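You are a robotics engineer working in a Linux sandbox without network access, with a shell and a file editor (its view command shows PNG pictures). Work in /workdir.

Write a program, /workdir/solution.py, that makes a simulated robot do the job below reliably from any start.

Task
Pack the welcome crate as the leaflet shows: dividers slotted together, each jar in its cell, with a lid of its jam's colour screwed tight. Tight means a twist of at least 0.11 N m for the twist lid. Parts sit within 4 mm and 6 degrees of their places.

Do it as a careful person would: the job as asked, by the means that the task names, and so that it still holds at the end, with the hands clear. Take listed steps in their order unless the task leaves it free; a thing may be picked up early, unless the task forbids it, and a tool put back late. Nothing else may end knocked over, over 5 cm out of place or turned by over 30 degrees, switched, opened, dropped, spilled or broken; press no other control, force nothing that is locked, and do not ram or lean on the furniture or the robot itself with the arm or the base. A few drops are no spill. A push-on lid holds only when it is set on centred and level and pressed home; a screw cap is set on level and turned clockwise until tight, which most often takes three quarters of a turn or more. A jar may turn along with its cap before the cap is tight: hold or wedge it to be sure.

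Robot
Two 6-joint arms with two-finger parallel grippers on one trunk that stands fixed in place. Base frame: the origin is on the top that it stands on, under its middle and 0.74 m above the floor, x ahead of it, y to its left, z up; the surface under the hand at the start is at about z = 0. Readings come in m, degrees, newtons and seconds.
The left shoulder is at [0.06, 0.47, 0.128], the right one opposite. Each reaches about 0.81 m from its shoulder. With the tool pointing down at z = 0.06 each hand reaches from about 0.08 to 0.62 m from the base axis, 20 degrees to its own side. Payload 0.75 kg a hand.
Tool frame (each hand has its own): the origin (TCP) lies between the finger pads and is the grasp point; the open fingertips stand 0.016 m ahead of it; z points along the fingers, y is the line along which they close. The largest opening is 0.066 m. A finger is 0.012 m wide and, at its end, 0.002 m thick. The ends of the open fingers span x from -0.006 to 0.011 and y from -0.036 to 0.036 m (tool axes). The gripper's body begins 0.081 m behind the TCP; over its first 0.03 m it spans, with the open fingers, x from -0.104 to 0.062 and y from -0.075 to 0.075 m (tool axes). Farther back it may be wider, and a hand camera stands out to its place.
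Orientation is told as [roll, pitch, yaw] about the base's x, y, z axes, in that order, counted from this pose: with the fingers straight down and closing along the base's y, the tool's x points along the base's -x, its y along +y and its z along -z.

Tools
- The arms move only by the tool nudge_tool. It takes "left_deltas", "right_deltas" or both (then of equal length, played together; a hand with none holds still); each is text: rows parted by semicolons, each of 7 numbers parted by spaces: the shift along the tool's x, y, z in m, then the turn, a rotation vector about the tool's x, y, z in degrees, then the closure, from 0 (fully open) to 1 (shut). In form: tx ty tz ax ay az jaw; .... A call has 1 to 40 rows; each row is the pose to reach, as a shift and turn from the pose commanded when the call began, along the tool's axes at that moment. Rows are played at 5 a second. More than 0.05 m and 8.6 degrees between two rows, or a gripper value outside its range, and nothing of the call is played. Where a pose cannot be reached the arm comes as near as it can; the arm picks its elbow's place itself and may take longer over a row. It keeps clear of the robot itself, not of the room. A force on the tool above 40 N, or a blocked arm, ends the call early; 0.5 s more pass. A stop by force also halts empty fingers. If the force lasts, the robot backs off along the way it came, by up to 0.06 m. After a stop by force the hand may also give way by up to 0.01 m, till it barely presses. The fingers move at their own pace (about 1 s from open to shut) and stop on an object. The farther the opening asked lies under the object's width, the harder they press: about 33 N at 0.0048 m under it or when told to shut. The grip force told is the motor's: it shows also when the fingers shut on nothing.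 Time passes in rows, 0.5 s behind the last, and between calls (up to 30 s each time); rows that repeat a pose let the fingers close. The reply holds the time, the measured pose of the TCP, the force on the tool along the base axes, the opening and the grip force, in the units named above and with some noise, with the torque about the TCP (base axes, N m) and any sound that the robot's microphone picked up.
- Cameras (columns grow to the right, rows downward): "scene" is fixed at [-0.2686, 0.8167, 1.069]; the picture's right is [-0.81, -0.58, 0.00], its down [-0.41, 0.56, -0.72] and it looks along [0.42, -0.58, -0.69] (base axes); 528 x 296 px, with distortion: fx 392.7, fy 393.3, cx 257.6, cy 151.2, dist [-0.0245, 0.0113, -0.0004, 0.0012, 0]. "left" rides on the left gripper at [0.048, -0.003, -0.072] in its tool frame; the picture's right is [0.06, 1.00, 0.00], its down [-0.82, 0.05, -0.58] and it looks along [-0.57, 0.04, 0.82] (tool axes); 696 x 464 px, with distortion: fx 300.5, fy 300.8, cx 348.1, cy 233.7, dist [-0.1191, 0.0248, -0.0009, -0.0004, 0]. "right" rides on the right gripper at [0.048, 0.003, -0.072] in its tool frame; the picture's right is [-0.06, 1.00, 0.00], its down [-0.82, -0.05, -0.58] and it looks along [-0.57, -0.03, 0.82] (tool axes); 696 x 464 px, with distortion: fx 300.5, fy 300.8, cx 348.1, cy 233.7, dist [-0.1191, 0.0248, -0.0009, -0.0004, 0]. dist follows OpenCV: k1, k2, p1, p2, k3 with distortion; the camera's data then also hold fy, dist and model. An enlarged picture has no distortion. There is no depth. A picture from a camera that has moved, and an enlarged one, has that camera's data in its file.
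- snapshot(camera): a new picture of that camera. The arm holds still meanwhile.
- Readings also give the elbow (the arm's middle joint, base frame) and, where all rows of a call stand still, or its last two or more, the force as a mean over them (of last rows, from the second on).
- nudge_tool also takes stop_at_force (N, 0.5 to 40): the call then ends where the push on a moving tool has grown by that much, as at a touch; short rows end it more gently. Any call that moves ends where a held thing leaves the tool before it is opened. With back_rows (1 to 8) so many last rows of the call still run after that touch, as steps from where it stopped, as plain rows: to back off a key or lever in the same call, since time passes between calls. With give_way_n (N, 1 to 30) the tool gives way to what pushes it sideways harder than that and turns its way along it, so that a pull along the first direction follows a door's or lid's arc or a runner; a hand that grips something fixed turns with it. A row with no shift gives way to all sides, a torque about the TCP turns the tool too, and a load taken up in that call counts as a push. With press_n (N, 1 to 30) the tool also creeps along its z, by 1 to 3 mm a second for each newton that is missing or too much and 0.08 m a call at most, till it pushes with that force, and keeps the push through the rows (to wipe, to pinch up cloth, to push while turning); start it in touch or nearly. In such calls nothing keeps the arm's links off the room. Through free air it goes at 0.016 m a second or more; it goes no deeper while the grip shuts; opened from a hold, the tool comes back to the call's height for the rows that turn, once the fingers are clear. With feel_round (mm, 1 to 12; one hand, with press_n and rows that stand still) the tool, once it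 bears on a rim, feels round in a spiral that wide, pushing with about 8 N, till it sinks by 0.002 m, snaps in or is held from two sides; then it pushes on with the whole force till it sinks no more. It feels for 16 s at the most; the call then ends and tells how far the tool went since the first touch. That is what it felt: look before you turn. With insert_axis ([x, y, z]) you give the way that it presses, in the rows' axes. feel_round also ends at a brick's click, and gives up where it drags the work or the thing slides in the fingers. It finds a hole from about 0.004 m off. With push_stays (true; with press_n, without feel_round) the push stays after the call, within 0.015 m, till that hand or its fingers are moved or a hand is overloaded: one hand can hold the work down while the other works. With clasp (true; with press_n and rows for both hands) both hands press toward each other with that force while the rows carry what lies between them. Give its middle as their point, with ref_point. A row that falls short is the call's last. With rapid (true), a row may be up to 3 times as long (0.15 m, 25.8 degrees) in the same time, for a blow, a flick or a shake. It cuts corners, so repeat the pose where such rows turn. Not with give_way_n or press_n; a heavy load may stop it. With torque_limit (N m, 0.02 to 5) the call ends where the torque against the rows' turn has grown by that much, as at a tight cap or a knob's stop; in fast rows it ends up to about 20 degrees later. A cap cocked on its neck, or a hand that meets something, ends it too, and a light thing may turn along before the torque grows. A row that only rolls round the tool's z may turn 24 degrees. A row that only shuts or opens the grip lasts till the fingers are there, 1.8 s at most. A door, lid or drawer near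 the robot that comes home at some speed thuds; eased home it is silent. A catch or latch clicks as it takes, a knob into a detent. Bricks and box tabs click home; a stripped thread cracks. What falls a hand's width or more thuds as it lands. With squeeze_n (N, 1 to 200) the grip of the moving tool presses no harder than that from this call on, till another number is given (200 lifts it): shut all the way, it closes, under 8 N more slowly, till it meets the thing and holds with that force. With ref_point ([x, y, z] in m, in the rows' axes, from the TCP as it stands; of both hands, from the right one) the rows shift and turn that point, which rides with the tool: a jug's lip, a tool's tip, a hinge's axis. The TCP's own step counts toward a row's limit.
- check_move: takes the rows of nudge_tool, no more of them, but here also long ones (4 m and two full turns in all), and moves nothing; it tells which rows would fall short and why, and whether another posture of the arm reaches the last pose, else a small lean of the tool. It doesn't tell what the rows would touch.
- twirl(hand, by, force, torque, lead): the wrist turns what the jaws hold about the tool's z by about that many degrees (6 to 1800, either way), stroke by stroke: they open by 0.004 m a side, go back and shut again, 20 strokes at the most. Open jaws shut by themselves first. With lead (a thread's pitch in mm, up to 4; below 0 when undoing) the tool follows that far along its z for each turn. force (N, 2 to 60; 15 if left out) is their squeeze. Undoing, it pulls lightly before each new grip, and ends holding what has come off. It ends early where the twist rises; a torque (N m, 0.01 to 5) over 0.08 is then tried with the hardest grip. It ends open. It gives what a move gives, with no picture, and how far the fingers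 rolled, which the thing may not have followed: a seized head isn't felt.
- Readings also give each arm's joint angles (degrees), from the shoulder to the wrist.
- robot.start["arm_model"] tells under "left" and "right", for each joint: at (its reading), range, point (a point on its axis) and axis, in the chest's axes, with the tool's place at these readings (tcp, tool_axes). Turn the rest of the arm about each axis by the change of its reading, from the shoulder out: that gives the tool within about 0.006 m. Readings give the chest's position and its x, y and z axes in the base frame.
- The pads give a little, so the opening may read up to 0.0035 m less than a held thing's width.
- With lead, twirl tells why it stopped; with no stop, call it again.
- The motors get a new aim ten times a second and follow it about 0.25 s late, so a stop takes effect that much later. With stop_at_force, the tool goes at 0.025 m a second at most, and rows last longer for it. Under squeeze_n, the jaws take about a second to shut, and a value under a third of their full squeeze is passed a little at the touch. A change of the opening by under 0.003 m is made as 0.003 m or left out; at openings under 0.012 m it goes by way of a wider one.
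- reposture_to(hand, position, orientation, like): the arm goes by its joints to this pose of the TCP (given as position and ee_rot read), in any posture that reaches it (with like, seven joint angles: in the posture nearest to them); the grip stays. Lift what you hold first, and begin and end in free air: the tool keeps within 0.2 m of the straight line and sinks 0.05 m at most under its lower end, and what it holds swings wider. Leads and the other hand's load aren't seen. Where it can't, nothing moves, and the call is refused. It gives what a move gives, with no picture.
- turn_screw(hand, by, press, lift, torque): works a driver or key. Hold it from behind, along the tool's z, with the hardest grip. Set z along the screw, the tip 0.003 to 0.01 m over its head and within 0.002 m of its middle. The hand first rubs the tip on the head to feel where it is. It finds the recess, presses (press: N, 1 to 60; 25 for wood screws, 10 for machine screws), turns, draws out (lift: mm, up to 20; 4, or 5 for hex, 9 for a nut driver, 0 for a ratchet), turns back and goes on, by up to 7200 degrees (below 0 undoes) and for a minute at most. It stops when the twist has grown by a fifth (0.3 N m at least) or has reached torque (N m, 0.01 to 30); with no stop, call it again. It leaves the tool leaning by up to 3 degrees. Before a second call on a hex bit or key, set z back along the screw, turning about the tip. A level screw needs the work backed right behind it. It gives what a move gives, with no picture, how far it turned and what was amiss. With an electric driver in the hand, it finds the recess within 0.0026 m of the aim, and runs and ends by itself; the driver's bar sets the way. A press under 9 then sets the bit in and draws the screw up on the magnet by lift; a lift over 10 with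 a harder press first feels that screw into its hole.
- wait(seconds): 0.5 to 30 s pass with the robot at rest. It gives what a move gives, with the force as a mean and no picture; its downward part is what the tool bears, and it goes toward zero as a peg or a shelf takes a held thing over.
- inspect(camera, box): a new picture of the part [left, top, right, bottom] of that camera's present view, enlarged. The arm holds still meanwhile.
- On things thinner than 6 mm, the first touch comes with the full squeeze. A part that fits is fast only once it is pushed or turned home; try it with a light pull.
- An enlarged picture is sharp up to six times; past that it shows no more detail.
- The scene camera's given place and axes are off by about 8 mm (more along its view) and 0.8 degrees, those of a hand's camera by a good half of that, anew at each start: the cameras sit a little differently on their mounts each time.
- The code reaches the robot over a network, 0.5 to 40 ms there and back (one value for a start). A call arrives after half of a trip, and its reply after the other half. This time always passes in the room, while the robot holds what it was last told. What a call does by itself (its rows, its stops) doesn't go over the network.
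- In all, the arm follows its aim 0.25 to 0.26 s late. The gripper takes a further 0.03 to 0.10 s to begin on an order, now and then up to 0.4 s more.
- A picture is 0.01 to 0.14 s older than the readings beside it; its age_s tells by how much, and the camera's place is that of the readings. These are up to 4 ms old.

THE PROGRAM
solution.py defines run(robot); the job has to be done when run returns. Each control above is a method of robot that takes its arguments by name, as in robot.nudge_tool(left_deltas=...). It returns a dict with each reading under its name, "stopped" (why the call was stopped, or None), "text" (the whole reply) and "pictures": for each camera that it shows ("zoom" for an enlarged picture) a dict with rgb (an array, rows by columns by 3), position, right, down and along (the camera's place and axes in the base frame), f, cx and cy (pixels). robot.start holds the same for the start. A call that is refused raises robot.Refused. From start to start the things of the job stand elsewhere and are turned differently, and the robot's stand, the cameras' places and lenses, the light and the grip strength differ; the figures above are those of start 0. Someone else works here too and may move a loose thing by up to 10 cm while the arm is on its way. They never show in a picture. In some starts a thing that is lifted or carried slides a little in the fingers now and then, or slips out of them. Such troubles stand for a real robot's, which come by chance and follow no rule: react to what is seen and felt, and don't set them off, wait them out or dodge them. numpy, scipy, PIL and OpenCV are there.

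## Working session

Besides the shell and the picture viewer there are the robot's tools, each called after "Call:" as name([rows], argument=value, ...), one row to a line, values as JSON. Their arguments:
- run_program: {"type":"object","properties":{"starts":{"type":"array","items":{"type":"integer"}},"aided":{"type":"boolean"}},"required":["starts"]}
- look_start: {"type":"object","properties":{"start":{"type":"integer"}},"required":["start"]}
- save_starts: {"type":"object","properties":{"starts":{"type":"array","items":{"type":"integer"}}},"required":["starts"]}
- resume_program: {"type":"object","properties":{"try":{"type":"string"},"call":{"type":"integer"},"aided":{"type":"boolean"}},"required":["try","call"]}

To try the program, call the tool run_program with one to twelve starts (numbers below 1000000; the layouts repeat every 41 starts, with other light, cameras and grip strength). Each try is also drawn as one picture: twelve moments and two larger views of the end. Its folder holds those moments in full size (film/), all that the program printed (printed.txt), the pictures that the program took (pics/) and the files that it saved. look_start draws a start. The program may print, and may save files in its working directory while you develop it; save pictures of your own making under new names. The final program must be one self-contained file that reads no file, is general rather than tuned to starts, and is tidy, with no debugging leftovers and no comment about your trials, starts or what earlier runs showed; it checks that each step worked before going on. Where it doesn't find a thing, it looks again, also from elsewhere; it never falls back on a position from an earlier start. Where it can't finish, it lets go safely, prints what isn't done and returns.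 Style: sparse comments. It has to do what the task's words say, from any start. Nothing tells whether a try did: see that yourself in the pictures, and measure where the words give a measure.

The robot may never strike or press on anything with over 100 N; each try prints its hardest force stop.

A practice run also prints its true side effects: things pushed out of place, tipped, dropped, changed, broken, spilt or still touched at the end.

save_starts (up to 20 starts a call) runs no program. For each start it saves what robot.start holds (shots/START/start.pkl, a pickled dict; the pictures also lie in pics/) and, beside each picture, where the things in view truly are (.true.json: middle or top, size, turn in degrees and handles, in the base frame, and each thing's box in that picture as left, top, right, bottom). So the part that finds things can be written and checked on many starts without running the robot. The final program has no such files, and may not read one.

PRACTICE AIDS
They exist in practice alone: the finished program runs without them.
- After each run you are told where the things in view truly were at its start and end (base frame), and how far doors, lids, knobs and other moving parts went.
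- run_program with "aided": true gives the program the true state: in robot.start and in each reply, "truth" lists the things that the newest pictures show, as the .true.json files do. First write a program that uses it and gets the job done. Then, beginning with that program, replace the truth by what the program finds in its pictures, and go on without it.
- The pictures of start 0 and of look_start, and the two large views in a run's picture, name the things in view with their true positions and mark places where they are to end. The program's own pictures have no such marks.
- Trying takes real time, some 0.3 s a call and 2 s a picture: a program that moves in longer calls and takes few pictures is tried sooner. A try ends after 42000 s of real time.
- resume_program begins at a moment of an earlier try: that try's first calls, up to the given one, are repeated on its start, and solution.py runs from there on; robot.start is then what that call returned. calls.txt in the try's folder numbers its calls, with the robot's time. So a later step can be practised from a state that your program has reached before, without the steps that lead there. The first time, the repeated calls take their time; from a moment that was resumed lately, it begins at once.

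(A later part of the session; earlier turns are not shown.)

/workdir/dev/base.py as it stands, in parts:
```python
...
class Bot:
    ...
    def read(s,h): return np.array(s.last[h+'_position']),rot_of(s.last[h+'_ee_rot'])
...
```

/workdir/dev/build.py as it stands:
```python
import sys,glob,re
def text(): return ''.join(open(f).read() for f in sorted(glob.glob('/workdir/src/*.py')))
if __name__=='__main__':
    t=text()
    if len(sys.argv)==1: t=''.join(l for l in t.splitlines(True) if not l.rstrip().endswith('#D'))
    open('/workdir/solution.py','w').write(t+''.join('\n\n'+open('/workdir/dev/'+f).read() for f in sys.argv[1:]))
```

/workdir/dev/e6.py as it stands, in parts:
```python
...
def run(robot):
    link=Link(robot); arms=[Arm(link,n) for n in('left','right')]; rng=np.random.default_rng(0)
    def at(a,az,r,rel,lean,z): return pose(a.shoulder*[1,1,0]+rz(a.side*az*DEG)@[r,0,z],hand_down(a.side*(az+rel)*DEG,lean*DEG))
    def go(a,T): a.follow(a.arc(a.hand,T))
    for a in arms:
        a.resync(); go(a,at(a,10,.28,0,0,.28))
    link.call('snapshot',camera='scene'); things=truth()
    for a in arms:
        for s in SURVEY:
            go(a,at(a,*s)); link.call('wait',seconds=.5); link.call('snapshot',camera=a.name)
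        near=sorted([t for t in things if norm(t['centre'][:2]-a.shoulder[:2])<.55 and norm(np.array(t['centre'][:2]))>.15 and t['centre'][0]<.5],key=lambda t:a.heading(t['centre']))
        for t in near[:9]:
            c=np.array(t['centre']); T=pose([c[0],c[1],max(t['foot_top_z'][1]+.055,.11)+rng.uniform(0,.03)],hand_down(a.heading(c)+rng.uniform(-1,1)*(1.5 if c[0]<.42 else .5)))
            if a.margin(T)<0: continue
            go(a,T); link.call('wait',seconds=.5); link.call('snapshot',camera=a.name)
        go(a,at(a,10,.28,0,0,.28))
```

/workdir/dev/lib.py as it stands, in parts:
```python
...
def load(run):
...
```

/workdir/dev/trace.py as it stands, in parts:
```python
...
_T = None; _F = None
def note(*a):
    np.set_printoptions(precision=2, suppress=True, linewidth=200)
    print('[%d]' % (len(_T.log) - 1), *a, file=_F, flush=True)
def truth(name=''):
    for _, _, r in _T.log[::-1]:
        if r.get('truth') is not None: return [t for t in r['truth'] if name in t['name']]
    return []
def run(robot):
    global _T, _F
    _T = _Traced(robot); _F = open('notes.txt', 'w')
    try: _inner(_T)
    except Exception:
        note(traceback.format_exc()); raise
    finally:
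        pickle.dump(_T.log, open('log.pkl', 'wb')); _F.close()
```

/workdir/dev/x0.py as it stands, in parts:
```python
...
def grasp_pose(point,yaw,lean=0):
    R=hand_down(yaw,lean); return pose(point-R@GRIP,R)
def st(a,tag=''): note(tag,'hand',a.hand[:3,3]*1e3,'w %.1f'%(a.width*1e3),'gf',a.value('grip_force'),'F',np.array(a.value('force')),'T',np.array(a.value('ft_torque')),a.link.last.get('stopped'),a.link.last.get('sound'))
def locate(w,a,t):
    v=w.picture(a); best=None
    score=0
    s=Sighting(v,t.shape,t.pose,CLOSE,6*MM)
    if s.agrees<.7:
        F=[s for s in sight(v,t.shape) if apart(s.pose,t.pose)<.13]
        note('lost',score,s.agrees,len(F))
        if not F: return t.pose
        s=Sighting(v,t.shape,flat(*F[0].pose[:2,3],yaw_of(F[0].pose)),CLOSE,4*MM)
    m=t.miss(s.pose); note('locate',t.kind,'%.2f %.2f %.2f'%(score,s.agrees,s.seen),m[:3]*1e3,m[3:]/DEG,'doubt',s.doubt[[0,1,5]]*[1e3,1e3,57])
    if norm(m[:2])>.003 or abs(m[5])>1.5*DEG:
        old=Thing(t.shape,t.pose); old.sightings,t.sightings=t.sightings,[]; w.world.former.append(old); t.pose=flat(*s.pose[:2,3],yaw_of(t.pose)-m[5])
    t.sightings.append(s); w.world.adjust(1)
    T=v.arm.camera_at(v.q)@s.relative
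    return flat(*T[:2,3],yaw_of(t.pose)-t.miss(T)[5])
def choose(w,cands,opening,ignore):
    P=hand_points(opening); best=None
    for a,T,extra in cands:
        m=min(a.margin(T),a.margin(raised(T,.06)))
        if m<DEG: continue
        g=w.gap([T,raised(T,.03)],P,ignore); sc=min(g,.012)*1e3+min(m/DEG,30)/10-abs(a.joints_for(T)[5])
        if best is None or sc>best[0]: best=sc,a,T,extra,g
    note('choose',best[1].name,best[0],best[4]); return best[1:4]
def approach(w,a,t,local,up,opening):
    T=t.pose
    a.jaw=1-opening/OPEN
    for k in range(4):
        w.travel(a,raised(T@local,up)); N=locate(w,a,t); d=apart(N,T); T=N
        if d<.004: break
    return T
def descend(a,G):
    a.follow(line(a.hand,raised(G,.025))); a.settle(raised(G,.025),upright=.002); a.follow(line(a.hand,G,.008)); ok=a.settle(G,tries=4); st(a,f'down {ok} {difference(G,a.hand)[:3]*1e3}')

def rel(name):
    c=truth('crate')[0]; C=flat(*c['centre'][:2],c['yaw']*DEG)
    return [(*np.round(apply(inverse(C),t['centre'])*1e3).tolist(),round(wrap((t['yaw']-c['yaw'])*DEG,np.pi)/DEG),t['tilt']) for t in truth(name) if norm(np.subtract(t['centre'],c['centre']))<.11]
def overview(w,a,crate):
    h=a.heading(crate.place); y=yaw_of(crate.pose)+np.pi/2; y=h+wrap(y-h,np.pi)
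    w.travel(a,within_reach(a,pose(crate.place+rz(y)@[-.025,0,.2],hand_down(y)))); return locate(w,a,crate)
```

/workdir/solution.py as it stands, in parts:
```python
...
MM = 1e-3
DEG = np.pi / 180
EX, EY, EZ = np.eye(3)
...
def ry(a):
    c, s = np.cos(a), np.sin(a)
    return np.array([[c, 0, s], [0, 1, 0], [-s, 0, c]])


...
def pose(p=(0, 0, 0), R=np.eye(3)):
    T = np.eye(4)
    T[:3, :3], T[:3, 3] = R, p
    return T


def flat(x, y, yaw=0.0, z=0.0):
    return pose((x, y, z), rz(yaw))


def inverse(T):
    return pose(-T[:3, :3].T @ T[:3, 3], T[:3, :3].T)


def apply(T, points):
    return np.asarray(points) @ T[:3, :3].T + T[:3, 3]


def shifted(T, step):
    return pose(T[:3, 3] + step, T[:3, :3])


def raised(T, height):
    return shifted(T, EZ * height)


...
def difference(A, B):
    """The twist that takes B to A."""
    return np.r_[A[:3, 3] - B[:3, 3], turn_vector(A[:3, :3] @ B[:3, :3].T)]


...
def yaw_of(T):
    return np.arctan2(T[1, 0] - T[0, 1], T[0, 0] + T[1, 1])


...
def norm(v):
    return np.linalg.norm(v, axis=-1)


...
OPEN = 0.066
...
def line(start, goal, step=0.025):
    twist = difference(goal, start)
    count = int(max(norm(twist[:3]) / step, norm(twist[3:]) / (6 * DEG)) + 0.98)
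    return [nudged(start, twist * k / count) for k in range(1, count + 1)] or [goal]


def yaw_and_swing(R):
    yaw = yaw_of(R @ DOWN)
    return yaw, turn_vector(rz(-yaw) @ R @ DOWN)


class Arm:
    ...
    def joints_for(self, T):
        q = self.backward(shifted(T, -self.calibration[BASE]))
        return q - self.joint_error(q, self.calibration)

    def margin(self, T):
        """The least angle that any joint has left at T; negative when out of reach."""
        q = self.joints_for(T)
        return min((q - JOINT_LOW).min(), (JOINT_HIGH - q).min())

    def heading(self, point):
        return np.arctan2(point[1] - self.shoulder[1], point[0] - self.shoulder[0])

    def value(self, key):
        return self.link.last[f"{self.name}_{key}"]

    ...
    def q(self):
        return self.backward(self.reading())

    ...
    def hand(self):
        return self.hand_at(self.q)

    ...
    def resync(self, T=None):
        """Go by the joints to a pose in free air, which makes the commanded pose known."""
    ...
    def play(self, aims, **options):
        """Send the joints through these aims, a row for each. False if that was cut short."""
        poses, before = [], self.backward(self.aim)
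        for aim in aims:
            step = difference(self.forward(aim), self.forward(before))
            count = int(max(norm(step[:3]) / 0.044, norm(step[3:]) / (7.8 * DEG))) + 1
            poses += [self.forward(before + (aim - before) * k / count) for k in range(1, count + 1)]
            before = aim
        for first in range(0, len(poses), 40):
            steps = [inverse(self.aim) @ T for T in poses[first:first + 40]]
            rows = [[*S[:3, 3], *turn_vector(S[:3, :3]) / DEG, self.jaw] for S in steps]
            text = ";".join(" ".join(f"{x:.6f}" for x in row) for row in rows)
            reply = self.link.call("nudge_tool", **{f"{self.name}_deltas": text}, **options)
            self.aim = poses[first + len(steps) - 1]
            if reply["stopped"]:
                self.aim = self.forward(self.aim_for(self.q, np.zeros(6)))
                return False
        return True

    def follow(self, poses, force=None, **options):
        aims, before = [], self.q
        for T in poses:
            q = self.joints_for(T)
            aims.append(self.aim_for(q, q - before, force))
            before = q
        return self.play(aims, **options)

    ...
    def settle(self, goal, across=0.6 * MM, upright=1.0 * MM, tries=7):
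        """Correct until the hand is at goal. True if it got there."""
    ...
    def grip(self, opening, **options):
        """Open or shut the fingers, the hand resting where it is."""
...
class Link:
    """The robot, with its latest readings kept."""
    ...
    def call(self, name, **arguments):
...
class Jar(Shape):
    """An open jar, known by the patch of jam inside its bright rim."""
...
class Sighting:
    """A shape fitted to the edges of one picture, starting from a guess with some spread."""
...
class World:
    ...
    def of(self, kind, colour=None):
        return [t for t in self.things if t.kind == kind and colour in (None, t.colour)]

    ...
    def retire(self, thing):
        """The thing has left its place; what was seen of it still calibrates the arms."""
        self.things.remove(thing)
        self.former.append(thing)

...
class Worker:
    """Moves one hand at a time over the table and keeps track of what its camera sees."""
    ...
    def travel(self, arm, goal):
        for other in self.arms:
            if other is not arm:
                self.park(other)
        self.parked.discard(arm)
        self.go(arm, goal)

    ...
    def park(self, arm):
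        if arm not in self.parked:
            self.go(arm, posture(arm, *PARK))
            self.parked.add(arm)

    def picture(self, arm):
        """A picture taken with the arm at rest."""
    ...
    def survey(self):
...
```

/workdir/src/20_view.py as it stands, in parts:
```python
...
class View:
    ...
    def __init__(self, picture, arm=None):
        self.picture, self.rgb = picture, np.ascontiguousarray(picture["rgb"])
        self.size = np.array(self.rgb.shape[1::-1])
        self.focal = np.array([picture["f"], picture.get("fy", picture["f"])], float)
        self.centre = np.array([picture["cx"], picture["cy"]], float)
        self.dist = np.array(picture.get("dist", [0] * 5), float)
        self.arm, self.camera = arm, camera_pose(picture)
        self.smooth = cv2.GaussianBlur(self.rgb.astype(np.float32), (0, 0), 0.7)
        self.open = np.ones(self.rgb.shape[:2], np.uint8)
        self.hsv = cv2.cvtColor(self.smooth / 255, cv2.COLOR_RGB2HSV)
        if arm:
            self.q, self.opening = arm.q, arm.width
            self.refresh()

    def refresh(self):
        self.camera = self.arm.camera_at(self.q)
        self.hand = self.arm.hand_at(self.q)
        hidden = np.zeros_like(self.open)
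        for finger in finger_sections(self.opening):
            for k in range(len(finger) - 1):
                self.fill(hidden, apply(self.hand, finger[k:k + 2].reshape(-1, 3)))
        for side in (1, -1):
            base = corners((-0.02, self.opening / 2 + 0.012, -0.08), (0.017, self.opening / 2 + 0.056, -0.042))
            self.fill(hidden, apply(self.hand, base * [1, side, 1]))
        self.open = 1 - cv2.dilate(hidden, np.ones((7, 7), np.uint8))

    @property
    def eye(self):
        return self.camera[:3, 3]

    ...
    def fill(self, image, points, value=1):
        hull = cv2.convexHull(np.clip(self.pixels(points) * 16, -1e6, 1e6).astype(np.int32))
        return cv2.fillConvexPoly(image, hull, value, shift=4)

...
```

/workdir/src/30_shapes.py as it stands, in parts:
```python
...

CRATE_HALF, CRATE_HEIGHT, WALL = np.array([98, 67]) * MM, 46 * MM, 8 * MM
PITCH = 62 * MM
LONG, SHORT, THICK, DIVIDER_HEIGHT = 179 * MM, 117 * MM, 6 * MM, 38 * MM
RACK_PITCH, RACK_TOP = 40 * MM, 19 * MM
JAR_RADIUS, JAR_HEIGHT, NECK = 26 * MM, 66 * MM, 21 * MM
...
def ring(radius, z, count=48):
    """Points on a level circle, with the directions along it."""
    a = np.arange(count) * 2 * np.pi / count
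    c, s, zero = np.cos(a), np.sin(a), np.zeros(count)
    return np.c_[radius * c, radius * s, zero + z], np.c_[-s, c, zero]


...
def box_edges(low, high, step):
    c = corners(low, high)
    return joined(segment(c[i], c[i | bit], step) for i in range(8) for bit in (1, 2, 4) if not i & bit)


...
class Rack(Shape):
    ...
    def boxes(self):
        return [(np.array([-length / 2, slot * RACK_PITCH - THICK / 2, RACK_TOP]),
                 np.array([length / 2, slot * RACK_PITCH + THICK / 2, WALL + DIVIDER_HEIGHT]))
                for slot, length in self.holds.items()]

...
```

Call:
run_program(starts=[0,17], aided=true)

```text
start 0: the program ran to its end; ended at 413 s after 314 calls; force stops 0; side effects: none; picture: runs/012_start0/film.png
truly, at the start (base frame, m): welcome crate middle [0.311, -0.047, 0.023], turned -90.0 degrees; long divider middle [0.475, -0.341, 0.027], turned -120.0 degrees; short divider middle [0.44, -0.321, 0.027], turned -120.0 degrees; short divider middle [0.406, -0.301, 0.027], turned -120.0 degrees; small damson jam jar middle [0.429, 0.14, 0.033], turned -2.0 degrees; small damson jam jar middle [0.064, 0.159, 0.033], turned -18.0 degrees; small gooseberry jam jar middle [0.293, 0.218, 0.033], turned -13.0 degrees; small gooseberry jam jar middle [0.365, 0.404, 0.033], turned -49.0 degrees; small marmalade jar middle [0.456, 0.273, 0.033], turned 74.0 degrees; small marmalade jar middle [0.146, 0.279, 0.033], turned -87.0 degrees; twist lid middle [0.269, -0.264, 0.006], turned -151.0 degrees; twist lid middle [0.086, -0.319, 0.006], turned -24.0 degrees; twist lid middle [0.184, -0.332, 0.006], turned 131.0 degrees; twist lid middle [0.275, -0.407, 0.006], turned -84.0 degrees; twist lid middle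 [0.111, -0.03, 0.006], turned 168.0 degrees; twist lid middle [0.335, -0.484, 0.006], turned -179.0 degrees
truly, at the end (base frame, m): welcome crate middle [0.328, -0.025, 0.023], turned -88.0 degrees; long divider middle [0.331, -0.024, 0.049], turned -87.0 degrees; short divider middle [0.441, -0.321, 0.027], turned -120.0 degrees; short divider middle [0.406, -0.301, 0.027], turned -120.0 degrees; small damson jam jar middle [0.429, 0.14, 0.033], turned -2.0 degrees; small damson jam jar middle [0.064, 0.159, 0.033], turned -18.0 degrees; small gooseberry jam jar middle [0.293, 0.218, 0.033], turned -13.0 degrees; small gooseberry jam jar middle [0.365, 0.404, 0.033], turned -49.0 degrees; small marmalade jar middle [0.456, 0.273, 0.033], turned 74.0 degrees; small marmalade jar middle [0.146, 0.279, 0.033], turned -87.0 degrees; twist lid middle [0.269, -0.264, 0.006], turned -151.0 degrees; twist lid middle [0.086, -0.319, 0.006], turned -24.0 degrees; twist lid middle [0.184, -0.332, 0.006], turned 131.0 degrees; twist lid middle [0.275, -0.407, 0.006], turned -84.0 degrees; twist lid middle [0.111, -0.03, 0.006], turned 168.0 degrees; twist lid middle [0.335, -0.484, 0.006], turned -179.0 degrees

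start 17: the program ran to its end; ended at 259 s after 190 calls; force stops 2, the hardest at 43 N; side effects: none; picture: runs/012_start17/film.png
truly, at the start (base frame, m): welcome crate middle [0.274, -0.009, 0.023], turned 84.0 degrees; long divider middle [0.467, -0.348, 0.027], turned -51.0 degrees; short divider middle [0.436, -0.373, 0.027], turned -51.0 degrees; short divider middle [0.405, -0.398, 0.027], turned -51.0 degrees; small damson jam jar middle [0.115, -0.035, 0.033], turned 171.0 degrees; small damson jam jar middle [0.127, 0.047, 0.033], turned 165.0 degrees; small gooseberry jam jar middle [0.45, 0.195, 0.033], turned 19.0 degrees; small gooseberry jam jar middle [0.429, 0.316, 0.033], turned -154.0 degrees; small marmalade jar middle [0.313, 0.321, 0.033], turned -87.0 degrees; small marmalade jar middle [0.174, 0.305, 0.033], turned -174.0 degrees; twist lid middle [0.329, -0.255, 0.006], turned -160.0 degrees; twist lid middle [0.686, -0.328, 0.006], turned 63.0 degrees; twist lid middle [0.124, -0.346, 0.006], turned -5.0 degrees; twist lid middle [0.361, -0.509, 0.006], turned 61.0 degrees; twist lid middle [0.411, -0.139, 0.006], turned 76.0 degrees; twist lid middle [0.422, -0.21, 0.006], turned -84.0 degrees
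truly, at the end (base frame, m): welcome crate middle [0.275, 0.003, 0.023], turned 84.0 degrees; long divider middle [0.283, 0.045, 0.051], turned 87.0 degrees; short divider middle [0.405, -0.398, 0.027], turned -51.0 degrees; small damson jam jar middle [0.115, -0.035, 0.033], turned 171.0 degrees; small damson jam jar middle [0.127, 0.047, 0.033], turned 165.0 degrees; small gooseberry jam jar middle [0.45, 0.195, 0.033], turned 19.0 degrees; small gooseberry jam jar middle [0.429, 0.316, 0.033], turned -154.0 degrees; small marmalade jar middle [0.313, 0.321, 0.033], turned -87.0 degrees; small marmalade jar middle [0.174, 0.305, 0.033], turned -174.0 degrees; twist lid middle [0.329, -0.255, 0.006], turned -160.0 degrees; twist lid middle [0.124, -0.346, 0.006], turned -5.0 degrees; twist lid middle [0.361, -0.509, 0.006], turned 61.0 degrees; twist lid middle [0.411, -0.139, 0.006], turned 76.0 degrees; twist lid middle [0.422, -0.21, 0.006], turned -84.0 degrees; welcome crate leaflet middle [0.619, -0.027, 0.133], turned -94.0 degrees
```

```bash
cd /workdir && for s in 0 17; do grep -E '\] (A|B|   |press|Trace)|Error' runs/012_start$s/notes.txt | cut -c1-330; done
```

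```text
[75] A (0, 0, 0) [[0.8, -0.7, -4.7, 3], [-0.3, 0.0, -4.0, -4], [-0.2, 0.9, -2.5, 1], [-0.1, 1.0, -2.4, -1], [-0.8, 0.9, -2.1, 4], [-1.0, 0.9, -1.4, 6], [-0.8, 1.1, -2.1, 6], [-1.2, 1.3, 3.7, 18]] [(0.0, 0.0, 25.0, 0, 1)]
[77]    loose [(-1.0, 0.0, 25.0, 0, 0)]
[82]    RESULT A (0, 0, 0) [(-1.0, 0.0, 25.0, 0, 0)]
[93]    out [(1.0, 2.0, 94.0, 0, 1)]
[103] B (0, 0, 0) [[-0.2, 0.1, -0.3, 4], [-1.5, -0.2, -1.6, -3], [-1.9, -0.4, 0.7, -1], [-1.2, 0.0, 0.7, -1]] [(0.0, 2.0, 58.0, 0, 1)]
[105]    loose [(-1.0, 1.0, 45.0, 0, 4)]
[110]    RESULT B (0, 0, 0) [(-1.0, 1.0, 45.0, 0, 4)]
[119] press 60.9 [(-1.0, 1.0, 44.0, 0, 5)] hand [318.18  25.3   76.89] w 0.0 gf 24.7 F [-4.2 -8.  27.9] T [-0.5   0.47 -0.08] None None
[123] press 44.2 [(0.0, 0.0, 25.0, 0, 0)] hand [ 314.9  -114.54   60.2 ] w 0.0 gf 24.5 F [-3.2 -2.3 24.6] T [-0.48  0.34 -0.08] None None
[130] press 45.5 [(-1.0, 0.0, 25.0, 0, 0)] hand [316.55  24.8   61.47] w 0.0 gf 25.3 F [ 3.7  6.9 23.9] T [-0.42  0.41 -0.07] None None
[148]    out [(1.0, 0.0, 93.0, 0, 1)]
[167] A (2, 1.2, 0) [[0.4, -1.7, -2.4, 6], [-1.0, -2.0, -3.7, -2], [1.3, -1.2, -1.7, -1], [0.5, -0.8, -1.2, -2], [0.3, -1.3, 1.6, 4], [-0.6, -0.6, -2.6, 4], [-0.2, -0.8, -3.8, 5], [-0.2, -0.7, 1.3, 16]] [(0.0, 0.0, 25.0, 0, 1)]
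[169]    loose [(0.0, -1.0, 25.0, 0, 0)]
[175]    RESULT A (2, 1.2, 0) [(0.0, -1.0, 25.0, 0, 0)]
[185]    out [(0.0, 2.0, 95.0, 0, 1)]
[201] B (2, 1.2, 0) [[0.4, -1.1, -3.6, 4], [-0.3, -0.6, -5.2, -2], [2.0, 0.5, -3.1, -2], [1.7, 0.8, -2.0, -1]] [(0.0, -1.0, 55.0, 0, 1)]
[203]    loose [(0.0, 0.0, 25.0, 0, 0)]
[209]    RESULT B (2, 1.2, 0) [(0.0, 0.0, 25.0, 0, 0)]
[226]    out [(0.0, 2.0, 95.0, 0, 2)]
[241] A (-2, 0, 1) [[1.0, -1.7, -5.1, 4], [1.4, -1.8, -4.9, -3], [1.7, -1.9, -1.6, -1], [2.7, -0.3, 4.2, 2], [1.5, -0.3, -1.1, 5], [0.4, -0.3, 1.6, 8], [0.3, -0.7, -0.2, 6], [-0.3, -0.4, 0.5, 13]] [(0.0, 0.0, 25.0, 0, 1)]
[243]    loose [(0.0, 0.0, 25.0, 0, 0)]
[248]    RESULT A (-2, 0, 1) [(0.0, 0.0, 25.0, 0, 0)]
[263]    out [(0.0, 2.0, 95.0, 0, 1)]
[273] B (-2, 0, 1) [[1.8, -0.0, 2.0, 2], [-1.1, -1.8, -3.9, -2], [0.3, -1.5, -1.7, 0], [-0.3, -0.8, -0.8, 0]] [(0.0, 3.0, 57.0, 1, 1)]
[275]    loose [(-1.0, 2.0, 49.0, 1, 5)]
[280]    RESULT B (-2, 0, 1) [(-1.0, 2.0, 49.0, 1, 5)]
[289] press 64.7 [(0.0, 2.0, 49.0, 1, 5)] hand [317.34  49.3   80.75] w 0.0 gf 24.7 F [ 5.4 14.  20.9] T [-0.47  0.29 -0.06] None None
[298] press 32.5 [(0.0, 3.0, 49.0, 1, 6)] hand [312.75 -92.48  48.46] w 0.0 gf 25.1 F [-1.4  2.6  7.6] T [-0.19  0.1  -0.08] None None
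[308] press 29.8 [(-1.0, 3.0, 49.0, 1, 6)] hand [313.56  46.15  45.78] w 0.0 gf 24.9 F [ 9.1 19.2  2.4] T [-0.23  0.2  -0.06] None None
[77] A (0, 0, 0) [[-0.2, -0.4, 0.6, 4], [-0.8, -0.0, -2.0, -3], [0.3, 0.3, -2.2, 0], [-0.2, 0.5, -1.3, -2], [-1.3, -0.0, -1.3, 5], [-0.2, -0.2, -1.1, 4], [-1.0, -0.1, -1.8, 5], [-1.0, 0.0, -1.2, 5]] [(-1.0, 1.0, 26.0, 0, 0)]
[79]    loose [(-0.0, 1.0, 25.0, 0, 0)]
[84]    RESULT A (0, 0, 0) [(-0.0, 1.0, 25.0, 0, 0)]
[93]    out [(0.0, 0.0, 94.0, 0, 0)]
[102] B (0, 0, 0) [[-0.6, 0.1, -3.1, 0], [-0.8, 0.4, -1.3, 0], [-0.6, 0.5, -1.5, 0], [-0.1, -0.1, -1.9, -1]] [(-1.0, -1.0, 55.0, 0, 1)]
[104]    loose [(-1.0, -0.0, 25.0, 0, 0)]
[109]    RESULT B (0, 0, 0) [(-1.0, -0.0, 25.0, 0, 0)]
[119]    out [(1.0, -1.0, 94.0, 0, 0)]
[148] A (2, 1.2, 0) [[0.6, -0.1, 2.0, 4], [0.0, -0.2, 0.9, -2], [0.5, 0.3, -1.4, 1], [-0.2, 0.3, -0.9, 0], [0.3, -1.1, 3.2, 6], [-0.1, -1.3, 9.1, 18], [0.3, -1.3, 15.9, 24], [2.2, -1.3, 20.8, 26]] [(41.0, 0.0, 50.0, 0, 18)]
[150]    loose [(41.0, 0.0, 50.0, 0, 18)]
[155]    RESULT A (2, 1.2, 0) [(41.0, 0.0, 50.0, 0, 18)]
[164] press 67.3 [(43.0, -0.0, 51.0, -1, 21)] hand [294.89  64.7   83.35] w 0.0 gf 0.1 F [12.2 23.6  8.7] T [-0.32  0.24  0.02] stopped in row 8 (right hand): the force on the tool passed its limit at 40 N (the readings are from after the stop); the commanded pose is now the measured one None
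[174] press 31.7 [(43.0, 4.0, 51.0, -1, 18)] hand [263.01 -72.08  47.74] w 0.0 gf 0.1 F [1.1 1.1 5.9] T [-0.36  0.1   0.01] None None
[184] press 76.6 [(42.0, 0.0, 51.0, -1, 19)] hand [287.71  67.36  92.64] w 0.0 gf 0.1 F [4.8 9.6 5.9] T [ 0.21 -0.08  0.  ] stopped in row 6 (right hand): the force on the tool passed its limit at 43 N (the readings are from after the stop); the commanded pose is now the measured one None
```

```bash
cd /workdir && grep -E 'locate|lost' runs/012_start17/notes.txt | cut -c1-200 | head -24; grep -E 'locate|lost' runs/012_start0/notes.txt | cut -c1-200 | head -14
```

```text
[44] locate crate 0.00 1.00 0.88 [-1.06  0.15  0.87] [-0.04  0.06  0.08] doubt [0.06 0.08 0.05]
[48] locate rack 0.00 0.98 0.75 [ 0.22  0.94 -0.78] [-0.08 -0.1   0.12] doubt [0.12 0.12 0.05]
[61] locate crate 0.00 0.95 0.35 [0.05 0.18 0.81] [-0.01  0.    0.09] doubt [0.1  0.69 0.09]
[84] locate crate 0.00 0.99 0.80 [ 0.27 -2.55  0.55] [0.01 0.12 0.17] doubt [0.06 0.07 0.05]
[96] locate crate 0.00 0.95 0.35 [-0.1  -2.08  0.49] [ 0.03 -0.    0.16] doubt [0.1  0.69 0.09]
[109] lost 0 0.5704697986577181 1
[109] locate crate 0.00 1.00 0.80 [-0.25 -7.35  0.4 ] [-0.01  0.14 -0.02] doubt [0.06 0.07 0.05]
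[122] locate crate 0.00 0.97 0.36 [-1.11 -9.32  0.66] [-0.01  0.   -0.04] doubt [0.09 0.47 0.09]
[126] locate crate 0.00 0.98 0.35 [-1.49 -8.99  0.45] [-0.06  0.01 -0.04] doubt [0.09 0.47 0.09]
[129] locate crate 0.00 0.98 0.35 [-0.58 -8.64  0.38] [-0.04  0.01  0.  ] doubt [0.09 0.47 0.09]
[132] locate crate 0.00 0.95 0.36 [-1.05 -9.27  0.06] [-0.02  0.    0.02] doubt [0.09 0.48 0.09]
[155] lost 0 0.5034013605442177 1
[155] locate crate 0.00 0.97 0.79 [ 3.55 36.07  0.34] [0.1  0.09 0.1 ] doubt [0.06 0.08 0.05]
[190] locate crate 0.00 0.97 0.78 [-1.   -3.76  0.2 ] [-0.01  0.16 -0.33] doubt [0.06 0.08 0.05]
[46] locate crate 0.00 1.00 0.87 [-1.23 -0.03  1.46] [-0.07  0.3   0.03] doubt [0.06 0.09 0.05]
[50] locate rack 0.00 0.97 0.55 [ 1.59  2.35 -2.45] [0.01 0.24 0.12] doubt [0.17 0.39 0.06]
[63] locate crate 0.00 1.00 0.32 [-0.95  1.08  0.7 ] [0.08 0.   0.12] doubt [0.07 0.41 0.1 ]
[82] locate crate 0.00 1.00 0.77 [-1.46  1.36  0.94] [-0.02  0.32 -0.1 ] doubt [0.06 0.08 0.04]
[96] locate crate 0.00 0.94 0.32 [-0.9   0.88  0.51] [ 0.05  0.   -0.08] doubt [0.07 0.51 0.1 ]
[110] locate crate 0.00 1.00 0.77 [-0.58 -0.12  0.65] [0.   0.23 0.01] doubt [0.06 0.08 0.04]
[136] locate crate 0.00 1.00 0.77 [-1.42 -1.83  0.41] [-0.01  0.3  -0.17] doubt [0.06 0.08 0.04]
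[151] locate crate 0.00 0.94 0.32 [-2.36 -2.95  0.18] [ 0.04 -0.   -0.13] doubt [0.07 0.7  0.1 ]
[175] lost 0 0.5862068965517241 1
[175] locate crate 0.00 1.00 0.77 [-0.36 -7.31  0.17] [0.04 0.25 0.07] doubt [0.06 0.08 0.04]
[189] locate crate 0.00 0.94 0.33 [ 0.56  0.11 -0.11] [-0.02  0.    0.02] doubt [0.07 0.5  0.1 ]
[209] locate crate 0.00 1.00 0.74 [ 1.38 -6.61  0.11] [ 0.05  0.37 -0.3 ] doubt [0.12 0.08 0.06]
[229] locate crate 0.00 0.92 0.32 [ 0.31 -0.   -0.12] [0.01 0.   0.05] doubt [0.08 8.   0.1 ]
[248] locate crate 0.00 1.00 0.77 [ 0.43 -1.09  0.15] [ 0.01  0.2  -0.66] doubt [0.06 0.08 0.04]
```

```bash
cd /workdir
python - <<'E'
s=open('dev/trace.py').read()
s=s.replace("def run(robot):",'''import io, base64, zlib
class _P(pickle.Pickler):
    def persistent_id(s, o):
        if isinstance(o, Link): return 'link'
        if isinstance(o, type) and globals().get(o.__name__) is o: return o.__name__
def checkpoint(w):
    f = io.BytesIO(); _P(f, 2).dump(w); open('ck%d.ck' % (len(_T.log) - 1), 'wb').write(zlib.compress(f.getvalue()))
def restore(robot):
    link = Link(robot); u = pickle.Unpickler(io.BytesIO(zlib.decompress(base64.b64decode(_CK))))
    u.persistent_load = lambda k: link if k == 'link' else globals()[k]
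    return u.load()
def run(robot):''')
open('dev/trace.py','w').write(s)
s=open('dev/build.py').read()
s=s.replace("'\\n\\n'+open('/workdir/dev/'+f).read()","'\\n\\n'+(open('/workdir/dev/'+f).read() if f.endswith('.py') else '_CK=%r\\n'%base64.b64encode(open(f,'rb').read()))").replace("import sys,glob,re","import sys,glob,base64")
open('dev/build.py','w').write(s)
s=open('src/30_shapes.py').read()
s=s.replace("CRATE_HALF, CRATE_HEIGHT, WALL = np.array([98, 67]) * MM, 46 * MM, 8 * MM","CRATE_HALF, CRATE_HEIGHT, WALL, FLOOR = np.array([98, 67]) * MM, 46 * MM, 8 * MM, 6 * MM")
s=s.replace("RACK_PITCH, RACK_TOP = 40 * MM, 19 * MM","RACK_PITCH, RACK_FLOOR, RACK_TOP = 40 * MM, 8 * MM, 19 * MM").replace("WALL + DIVIDER_HEIGHT","RACK_FLOOR + DIVIDER_HEIGHT")
open('src/30_shapes.py','w').write(s)
s=open('src/20_view.py').read()
s=s.replace('''        self.open = 1 - cv2.dilate(hidden, np.ones((7, 7), np.uint8))
''','''        self.open = 1 - cv2.dilate(hidden, np.ones((7, 7), np.uint8))
        if len(self.carried):
            self.fill(hidden, apply(self.hand, self.carried))
        self.clear = self.open * (1 - cv2.dilate(hidden, np.ones((25, 25), np.uint8))) if len(self.carried) else self.open
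''').replace("self.q, self.opening = arm.q, arm.width","self.q, self.opening, self.carried = arm.q, arm.width, arm.carried")
open('src/20_view.py','w').write(s)
s=open('dev/x0.py').read()
s=s.replace("s=Sighting(v,t.shape,t.pose,CLOSE,6*MM)","s=Sighting(v,t.shape,t.pose,CLOSE,9*MM,clear=v.clear)").replace("yaw_of(F[0].pose)),CLOSE,4*MM)","yaw_of(F[0].pose)),CLOSE,4*MM,clear=v.clear)")
open('dev/x0.py','w').write(s)
E
cat > dev/x1.py <<'E'
def divider(w,slot,target):
    rack=w.world.of('rack')[0]; crate=w.world.of('crate')[0]; a=w.arms[1]; L=rack.shape.holds[slot]
    D=flat(0,slot*RACK_PITCH,0,RACK_FLOOR); C=[]
    for off in([0] if slot==1 else [-.022,.022]):
        for flip in(0,np.pi):
            G=grasp_pose(np.array([off,0,.018]),flip); C.append((a,rack.pose@D@G,G))
    a,T,G=choose(w,C,.026,[rack]); R=approach(w,a,rack,D@G,.085,.026); descend(a,R@D@G)
    a.grip(0); G=inverse(R@D)@a.hand; a.follow(line(a.hand,raised(a.hand,.06),.01)); del rack.shape.holds[slot]
    a.carried=apply(inverse(G),box_edges((-L/2,-.003,0),(L/2,.003,.038),.01)[0])
    a,T,F=choose(w,[(a,crate.pose@target@flat(0,0,f,FLOOR)@G,target@flat(0,0,f)) for f in(0,np.pi)],.01,[crate])
    K=approach(w,a,crate,F@flat(0,0,0,FLOOR)@G,.075,0)@F
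    def at(x,zl,zh): return K@pose((x*MM,0,(zl+zh)/2*MM),ry(np.arcsin((zh-zl)*MM/L)))@G
    if slot==1: seq=[(-4,54,72),(-4,42,60),(2,42,60),(2,42,51),(2,41,41),(2,32,32),(2,24,24),(2,16,16),(2,6,6)]
    else: seq=[(0,54,54),(0,44,44),(0,36,36),(0,28,28),(0,22,22),(0,14,14),(0,6,6)]
    a.follow(line(a.hand,at(*seq[0]))); a.settle(at(*seq[0])); o=[]
    for p in seq[1:]:
        a.follow([at(*p)]); o.append(np.round(K[:3,:3].T@difference(a.hand,at(*p))[:3]*1e3,1).tolist()+[round(a.value('force')[2])])
    w.picture(a); a.grip(.022); a.carried=np.zeros((0,3)); overview(w,a,crate); note('RESULT',o,rel('divider'))
def pick_round(w,t,z,opening,squeeze,arms):
    a,T,_=choose(w,[(a,grasp_pose(t.place+EZ*z,y),0) for a in arms for y in np.arange(0,360,15)*DEG],opening,[t])
    L=inverse(t.pose)@T; R=approach(w,a,t,L,.06,OPEN); a.jaw=1-opening/OPEN; descend(a,R@L); w.picture(a)
    a.grip(0,squeeze_n=squeeze); st(a,'gripped'); G=inverse(R)@a.hand
    a.load=1.8*(t.kind=='jar'); a.follow(line(a.hand,raised(a.hand,.06),.01)); v=w.picture(a); st(a,'lifted'); w.world.retire(t)
    s=Sighting(v,t.shape,a.hand@inverse(G),np.array([4*MM]*3+[5*DEG]*3),4*MM); d=difference(s.pose,a.hand@inverse(G)); note('in hand',s.agrees,s.seen,d[:3]*1e3,d[3:]/DEG,s.doubt*[1e3,1e3,1e3,57,57,57])
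    a.carried=apply(inverse(G),np.r_[ring(.026,0,16)[0],ring(.026,t.shape.high[2],16)[0]])
    return a,G
def jar(w,t,cell):
    crate=w.world.of('crate')[0]; a,G=pick_round(w,t,.061,.060,200,w.arms[:1])
    a,T,L=choose(w,[(a,crate.pose@flat(*cell,y,FLOOR)@G,flat(*cell,y,FLOOR)@G) for y in np.arange(0,360,15)*DEG],.052,[crate])
    K=approach(w,a,crate,L,.07,0); P=K@L; o=[]
    a.follow(line(a.hand,raised(P,.048))); a.settle(raised(P,.048),upright=.002)
    for z in(.036,.026,.014,.004,0):
        a.follow([raised(P,z)]); o.append(np.round(difference(a.hand,raised(P,z))[:3]*1e3,1).tolist()+[round(a.value('force')[2])])
    w.picture(a); a.load=0; a.grip(.056); a.carried=np.zeros((0,3)); a.follow(line(a.hand,raised(P,.04))); a.jaw=0; overview(w,a,crate); note('RESULT',o,rel('jar'))
E
cat > dev/e9.py <<'E'
def run(robot):
    w=Worker(robot); w.survey(); crate=w.world.of('crate')[0]; overview(w,w.arms[1],crate)
    divider(w,1,flat(0,0)); divider(w,0,flat(.031,0,np.pi/2)); divider(w,-1,flat(-.031,0,np.pi/2))
    checkpoint(w)
    w.world.retire(w.world.of('rack')[0]); overview(w,w.arms[0],crate)
    for t,cell in zip(w.world.of('jar','gooseberry')+w.world.of('jar','marmalade')[:1],[(0,.031),(0,-.031),(.062,.031)]): jar(w,t,cell)
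    for a in w.arms: w.park(a)
    checkpoint(w)
E
python dev/build.py x0.py x1.py e9.py trace.py && python -c "import ast;ast.parse(open('solution.py').read())"
```

```text
(no output)
```

Call:
run_program(starts=[0,17], aided=true)

```text
start 0: the program crashed; ended at 293 s after 220 calls; force stops 0; side effects: jam jar is still touched; picture: runs/013_start0/film.png
truly, at the start (base frame, m): welcome crate middle [0.311, -0.047, 0.023], turned -90.0 degrees; long divider middle [0.475, -0.341, 0.027], turned -120.0 degrees; short divider middle [0.44, -0.321, 0.027], turned -120.0 degrees; short divider middle [0.406, -0.301, 0.027], turned -120.0 degrees; small damson jam jar middle [0.429, 0.14, 0.033], turned -2.0 degrees; small damson jam jar middle [0.064, 0.159, 0.033], turned -18.0 degrees; small gooseberry jam jar middle [0.293, 0.218, 0.033], turned -13.0 degrees; small gooseberry jam jar middle [0.365, 0.404, 0.033], turned -49.0 degrees; small marmalade jar middle [0.456, 0.273, 0.033], turned 74.0 degrees; small marmalade jar middle [0.146, 0.279, 0.033], turned -87.0 degrees; twist lid middle [0.269, -0.264, 0.006], turned -151.0 degrees; twist lid middle [0.086, -0.319, 0.006], turned -24.0 degrees; twist lid middle [0.184, -0.332, 0.006], turned 131.0 degrees; twist lid middle [0.275, -0.407, 0.006], turned -84.0 degrees; twist lid middle [0.111, -0.03, 0.006], turned 168.0 degrees; twist lid middle [0.335, -0.484, 0.006], turned -179.0 degrees
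truly, at the end (base frame, m): welcome crate middle [0.313, -0.045, 0.023], turned -90.0 degrees; long divider middle [0.313, -0.044, 0.025], turned -90.0 degrees; short divider middle [0.315, -0.013, 0.047], turned 179.0 degrees; short divider middle [0.313, -0.075, 0.025], turned -180.0 degrees; small damson jam jar middle [0.429, 0.14, 0.033], turned -2.0 degrees; small damson jam jar middle [0.064, 0.159, 0.033], turned -18.0 degrees; small gooseberry jam jar middle [0.294, 0.219, 0.093], turned -13.0 degrees; small gooseberry jam jar middle [0.282, -0.044, 0.039], turned 177.0 degrees; small marmalade jar middle [0.456, 0.273, 0.033], turned 74.0 degrees; small marmalade jar middle [0.146, 0.279, 0.033], turned -87.0 degrees; twist lid middle [0.269, -0.264, 0.006], turned -151.0 degrees; twist lid middle [0.086, -0.319, 0.006], turned -24.0 degrees; twist lid middle [0.184, -0.332, 0.006], turned 131.0 degrees; twist lid middle [0.275, -0.407, 0.006], turned -84.0 degrees; twist lid middle [0.111, -0.03, 0.006], turned 168.0 degrees; twist lid middle [0.335, -0.484, 0.006], turned -179.0 degrees
Traceback (most recent call last):
  File "solution.py", line 1241, in run
    try: _inner(_T)
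         ~~~~~~^^^^
  File "solution.py", line 1199, in run
    for t,cell in zip(w.world.of('jar','gooseberry')+w.world.of('jar','marmalade')[:1],[(0,.031),(0,-.031),(.062,.031)]): jar(w,t,cell)
                                                                                                                          ~~~^^^^^^^^^^
  File "solution.py", line 1186, in jar
    a,T,L=choose(w,[(a,crate.pose@flat(*cell,y,FLOOR)@G,flat(*cell,y,FLOOR)@G) for y in np.arange(0,360,15)*DEG],.052,[crate])
          ~~~~~~^^^^^^^^^^^^^^^^^^^^^^^^^^^^^^^^^^^^^^^^^^^^^^^^^^^^^^^^^^^^^^^^^^^^^^^^^^^^^^^^^^^^^^^^^^^^^^^^^^^^^^^^^^^^^^
  File "solution.py", line 1139, in choose
    note('choose',best[1].name,best[0],best[4]); return best[1:4]
                  ~~~~^^^
TypeError: 'NoneType' object is not subscriptable

start 17: the program ran to its end; ended at 338 s after 254 calls; force stops 0; side effects: none; picture: runs/013_start17/film.png
truly, at the start (base frame, m): welcome crate middle [0.274, -0.009, 0.023], turned 84.0 degrees; long divider middle [0.467, -0.348, 0.027], turned -51.0 degrees; short divider middle [0.436, -0.373, 0.027], turned -51.0 degrees; short divider middle [0.405, -0.398, 0.027], turned -51.0 degrees; small damson jam jar middle [0.115, -0.035, 0.033], turned 171.0 degrees; small damson jam jar middle [0.127, 0.047, 0.033], turned 165.0 degrees; small gooseberry jam jar middle [0.45, 0.195, 0.033], turned 19.0 degrees; small gooseberry jam jar middle [0.429, 0.316, 0.033], turned -154.0 degrees; small marmalade jar middle [0.313, 0.321, 0.033], turned -87.0 degrees; small marmalade jar middle [0.174, 0.305, 0.033], turned -174.0 degrees; twist lid middle [0.329, -0.255, 0.006], turned -160.0 degrees; twist lid middle [0.686, -0.328, 0.006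], turned 63.0 degrees; twist lid middle [0.124, -0.346, 0.006], turned -5.0 degrees; twist lid middle [0.361, -0.509, 0.006], turned 61.0 degrees; twist lid middle [0.411, -0.139, 0.006], turned 76.0 degrees; twist lid middle [0.422, -0.21, 0.006], turned -84.0 degrees
truly, at the end (base frame, m): welcome crate middle [0.274, -0.007, 0.023], turned 84.0 degrees; long divider middle [0.274, -0.008, 0.025], turned 84.0 degrees; short divider middle [0.278, 0.023, 0.025], turned -6.0 degrees; short divider middle [0.271, -0.039, 0.025], turned -7.0 degrees; small damson jam jar middle [0.115, -0.035, 0.033], turned 171.0 degrees; small damson jam jar middle [0.127, 0.047, 0.033], turned 165.0 degrees; small gooseberry jam jar middle [0.306, -0.011, 0.039], turned -17.0 degrees; small gooseberry jam jar middle [0.244, -0.005, 0.039], turned 151.0 degrees; small marmalade jar middle [0.313, 0.321, 0.033], turned -87.0 degrees; small marmalade jar middle [0.25, 0.058, 0.039], turned 180.0 degrees; twist lid middle [0.329, -0.255, 0.006], turned -160.0 degrees; twist lid middle [0.686, -0.328, 0.006], turned 63.0 degrees; twist lid middle [0.124, -0.346, 0.006], turned -5.0 degrees; twist lid middle [0.361, -0.509, 0.006], turned 61.0 degrees; twist lid middle [0.411, -0.139, 0.006], turned 76.0 degrees; twist lid middle [0.422, -0.21, 0.006], turned -84.0 degrees
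```

```bash
cd /workdir && for s in 0 17; do grep -E 'RESULT|in hand|gripped|lifted|lost|Error' runs/013_start$s/notes.txt | cut -c1-330; ls runs/013_start$s/*.ck; done
```

```text
[87] RESULT [[0.1, 0.7, -2.6, 4], [0.3, -0.2, -1.4, -1], [0.9, -0.9, -1.8, -2], [0.8, -0.9, -1.8, -1], [0.7, -1.3, -0.4, 6], [1.4, -0.9, -1.4, 5], [0.8, -0.6, -1.8, 5], [0.9, -0.7, -1.7, 5]] [(0.0, -1.0, 25.0, 0, 0)]
[128] RESULT [[0.8, 1.7, 1.2, 10], [1.9, 0.8, 5.5, 12], [1.4, -0.5, 5.6, 14], [1.1, -1.0, 11.7, 23], [0.6, -1.5, 19.6, 28], [-0.4, -1.7, 24.5, 30]] [(-1.0, 0.0, 25.0, 0, 0), (-32.0, 5.0, 48.0, 89, 19)]
[160] RESULT [[-0.9, 0.6, -1.7, 6], [-1.1, -0.2, -2.8, 6], [-1.2, -0.6, 2.0, 2], [-0.2, -0.1, -0.4, 7], [0.2, 0.4, -2.3, 5], [0.0, 0.4, -0.6, 9]] [(-1.0, 0.0, 25.0, 0, 0), (-32.0, 2.0, 47.0, 89, 19), (30.0, 0.0, 25.0, -90, 0)]
[182] gripped hand [369.27 404.16  73.32] w 40.9 gf 32.5 F [ 4.7 -0.1  0.4] T [-0.15  0.09  0.02] None None
[185] lifted hand [368.09 403.87 134.82] w 40.9 gf 32.9 F [  1.1  -1.  -11.1] T [ 0.01 -0.34 -0.02] None None
[185] in hand 0.9661016949152542 1.0 [ 2.61 -0.47 -0.8 ] [-0.08 -2.01  0.01] [0.51 0.3  0.31 0.34 0.37 4.97]
[204] RESULT [[0.3, 0.5, 0.8, 2], [0.2, 0.7, -0.7, 0], [0.4, -0.1, 2.6, 3], [0.6, -0.3, 0.1, 3], [0.1, 0.1, 0.5, 13]] [(-1.0, -31.0, 39.0, 87, 0)]
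[208] lost 0 0.0 1
[216] gripped hand [297.79 218.4   73.7 ] w 40.9 gf 33.1 F [ 2.3 -4.6  1.4] T [0.37 0.1  0.02] None None
[220] lifted hand [298.91 218.93 133.72] w 40.9 gf 32.8 F [  1.    0.1 -11.7] T [-0.25 -0.27 -0.02] None None
[220] in hand 1.0 1.0 [ 2.25 -1.57 -1.26] [-1.13 -1.41  0.  ] [0.43 0.43 0.32 0.37 0.36 4.97]
TypeError: 'NoneType' object is not subscriptable
runs/013_start0/ck160.ck
[78] RESULT [[-0.4, 0.0, -0.4, 5], [-0.5, -1.1, -1.2, -2], [-0.1, 0.5, -1.5, -1], [-0.2, 0.1, -1.7, -1], [-0.8, 0.1, -0.7, 4], [-0.9, 0.3, -2.5, 5], [-0.8, 0.2, -0.8, 5], [-0.5, -0.1, 3.2, 14]] [(1.0, 0.0, 25.0, 0, 0)]
[112] RESULT [[0.1, -0.1, -1.4, 2], [-1.0, -0.6, -1.2, -2], [-0.7, -0.9, 0.1, 7], [-0.4, -0.6, 0.9, 8], [-0.1, -0.8, -0.4, 7], [-0.1, -0.2, 0.7, 8]] [(-1.0, -1.0, 25.0, 0, 0), (30.0, -1.0, 25.0, -90, 0)]
[143] RESULT [[-0.7, 0.1, 0.0, 6], [-0.2, -0.6, -0.2, 6], [0.0, -0.2, -0.5, 6], [-0.2, -0.6, 0.5, 5], [-0.1, -0.7, -0.8, 6], [-0.3, -0.5, -1.0, 8]] [(-1.0, -0.0, 25.0, 0, 0), (30.0, -1.0, 25.0, -90, 0), (-32.0, -0.0, 25.0, 89, 0)]
[157] gripped hand [433.18 315.95  74.07] w 41.3 gf 32.6 F [-1.9  1.1  1.6] T [-0.33  0.01  0.  ] None None
[161] lifted hand [432.62 315.67 134.56] w 41.3 gf 32.6 F [  0.6   0.2 -11.7] T [-0.12 -0.43 -0.03] None None
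[161] in hand 1.0 1.0 [1.34 0.01 0.38] [-0.22 -1.04  0.  ] [0.52 0.28 0.32 0.28 0.37 4.97]
[179] RESULT [[-0.5, 0.0, 2.0, 4], [0.4, -0.3, 1.3, 5], [0.1, 0.0, 1.8, 5], [0.7, -0.6, 1.5, 5], [0.5, -0.5, 1.8, 3]] [(-1.0, 30.0, 39.0, 67, 0)]
[191] gripped hand [453.27 194.83  74.19] w 41.3 gf 32.4 F [-0.5 -1.3  3. ] T [0.17 0.06 0.06] None None
[194] lifted hand [453.03 194.83 134.54] w 41.3 gf 32.4 F [ -1.1   1.7 -11.6] T [-0.21 -0.37  0.04] None None
[194] in hand 1.0 1.0 [ 2.44 -0.5   0.39] [-0.53 -1.49 -0.  ] [0.47 0.33 0.3  0.32 0.34 4.97]
[213] RESULT [[-0.1, 0.5, 1.0, 5], [-0.6, 0.3, 0.4, 3], [-0.1, 0.0, 0.9, 5], [-0.0, -0.1, -0.0, 0], [0.5, 0.1, 1.3, 1]] [(-1.0, -32.0, 39.0, 79, 0), (-1.0, 30.0, 39.0, 67, 0)]
[232] gripped hand [174.95 303.76  73.57] w 41.3 gf 32.2 F [ 0.8 -1.6 -0.6] T [-0.1  -0.03 -0.02] None None
[235] lifted hand [174.73 304.11 133.33] w 41.3 gf 32.5 F [  0.7  -2.1 -12.6] T [-0.29 -0.26 -0.06] None None
[235] in hand 1.0 1.0 [ 0.83 -1.08 -1.07] [-0.86 -0.99 -0.  ] [0.36 0.46 0.32 0.35 0.31 4.97]
[253] RESULT [[-0.4, 0.3, 2.2, 5], [-0.3, 0.1, 1.5, 5], [0.1, 0.5, 1.7, 5], [0.4, 0.3, 2.0, 5], [0.3, -0.1, 1.2, 5]] [(-1.0, -32.0, 39.0, 79, 0), (-1.0, 30.0, 39.0, 67, 0), (62.0, 31.0, 39.0, -84, 0)]
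runs/013_start17/ck143.ck
runs/013_start17/ck254.ck
```

```bash
cd /workdir
cat > dev/e10.py <<'E'
def tr(): return [(t['name'][6:9],*t['centre'],t['yaw'],t['tilt'],{k:v for k,v in t.items() if k not in('name','centre','size','yaw','tilt','foot_top_z')}) for t in truth() if ('lid' in t['name'] and t['centre'][2]>.03 and norm(np.subtract(t['centre'][:2],HERE[:2]))<.03) or ('jar' in t['name'] and norm(np.subtract(t['centre'][:2],HERE[:2]))<.03)]
def rows(a,angles,**k):
    r=a.link.call('nudge_tool',**{a.name+'_deltas':';'.join(f'0 0 0 0 0 {x} 1' for x in angles)},**k); return r
def lid(w,colour,cell,mode):
    global HERE
    crate=w.world.of('crate')[0]; t=min(w.world.of('lid',colour),key=lambda t:norm(t.place-w.arms[1].shoulder)); a,G=pick_round(w,t,.007,.062,200,w.arms[1:])
    J=crate.pose@flat(*cell,0,FLOOR); HERE=J[:3,3]; y=a.heading(J[:3,3])+140*DEG
    P=flat(*J[:2,3],y-yaw_and_swing(G[:3,:3])[0],.062)@G; note('roll',a.joints_for(P)[5]/DEG)
    Lk=min((shifted(raised(P,.05),P[:3,:3]@[-.018,s*.058,0]) for s in(1,-1)),key=lambda T:-a.margin(T)); w.travel(a,Lk); v=w.picture(a)
    s=Sighting(v,Jar(colour),J,np.array([3*MM,3*MM,1*MM,.3*DEG,.3*DEG,1]),4*MM,clear=v.clear); note('jar',s.agrees,s.seen,difference(s.pose,J)[:3]*1e3)
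    h=Sighting(v,t.shape,a.hand@inverse(G),np.array([3*MM]*3+[4*DEG]*3),3*MM); d=difference(h.pose,a.hand@inverse(G)); note('in hand',h.agrees,h.seen,d[:3]*1e3,d[3:]/DEG)
    P=shifted(P,(s.pose[:3,3]-J[:3,3])*[1,1,0]); a.follow(line(a.hand,raised(P,.022))); a.settle(raised(P,.022),upright=.002); o=[]
    for z in(.014,.009,.005,.002):
        a.follow([raised(P,z)]); st(a,f'z {z} {difference(a.hand,P)[:3]*1e3} {tr()}')
    w.picture(a)
    if mode=='own':
        rows(a,[0,0,0,0],press_n=12); st(a,f'press {tr()}'); note(a.link.last['text'][:600])
        for k in range(7):
            rows(a,[14,28,42],press_n=12,torque_limit=.3); st(a,f'turn {k} roll {a.q[5]/DEG:.0f} {tr()}')
            if a.link.last['stopped']: break
        w.picture(a)
    for k in range(2):
        r=a.link.call('twirl',hand=a.name,by=500,force=30,torque=.25,lead=3); st(a,f'twirl roll {a.q[5]/DEG:.0f} {tr()}'); note(r['text'][:900]); w.picture(a)
    a.link.call('nudge_tool',**{a.name+'_deltas':f'0 0 -.03 0 0 0 .1;0 0 -.06 0 0 0 .1'}); a.carried=np.zeros((0,3)); a.jaw=0; a.resync(); overview(w,a,crate)
def run(robot):
    w=restore(robot); lid(w,'gooseberry',(0,-.031),'own'); lid(w,'gooseberry',(0,.031),'twirl'); w.park(w.arms[1])
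E
python dev/build.py x0.py x1.py e10.py trace.py runs/013_start17/ck254.ck && python -c "import ast;ast.parse(open('solution.py').read())"
```

```text
(no output)
```

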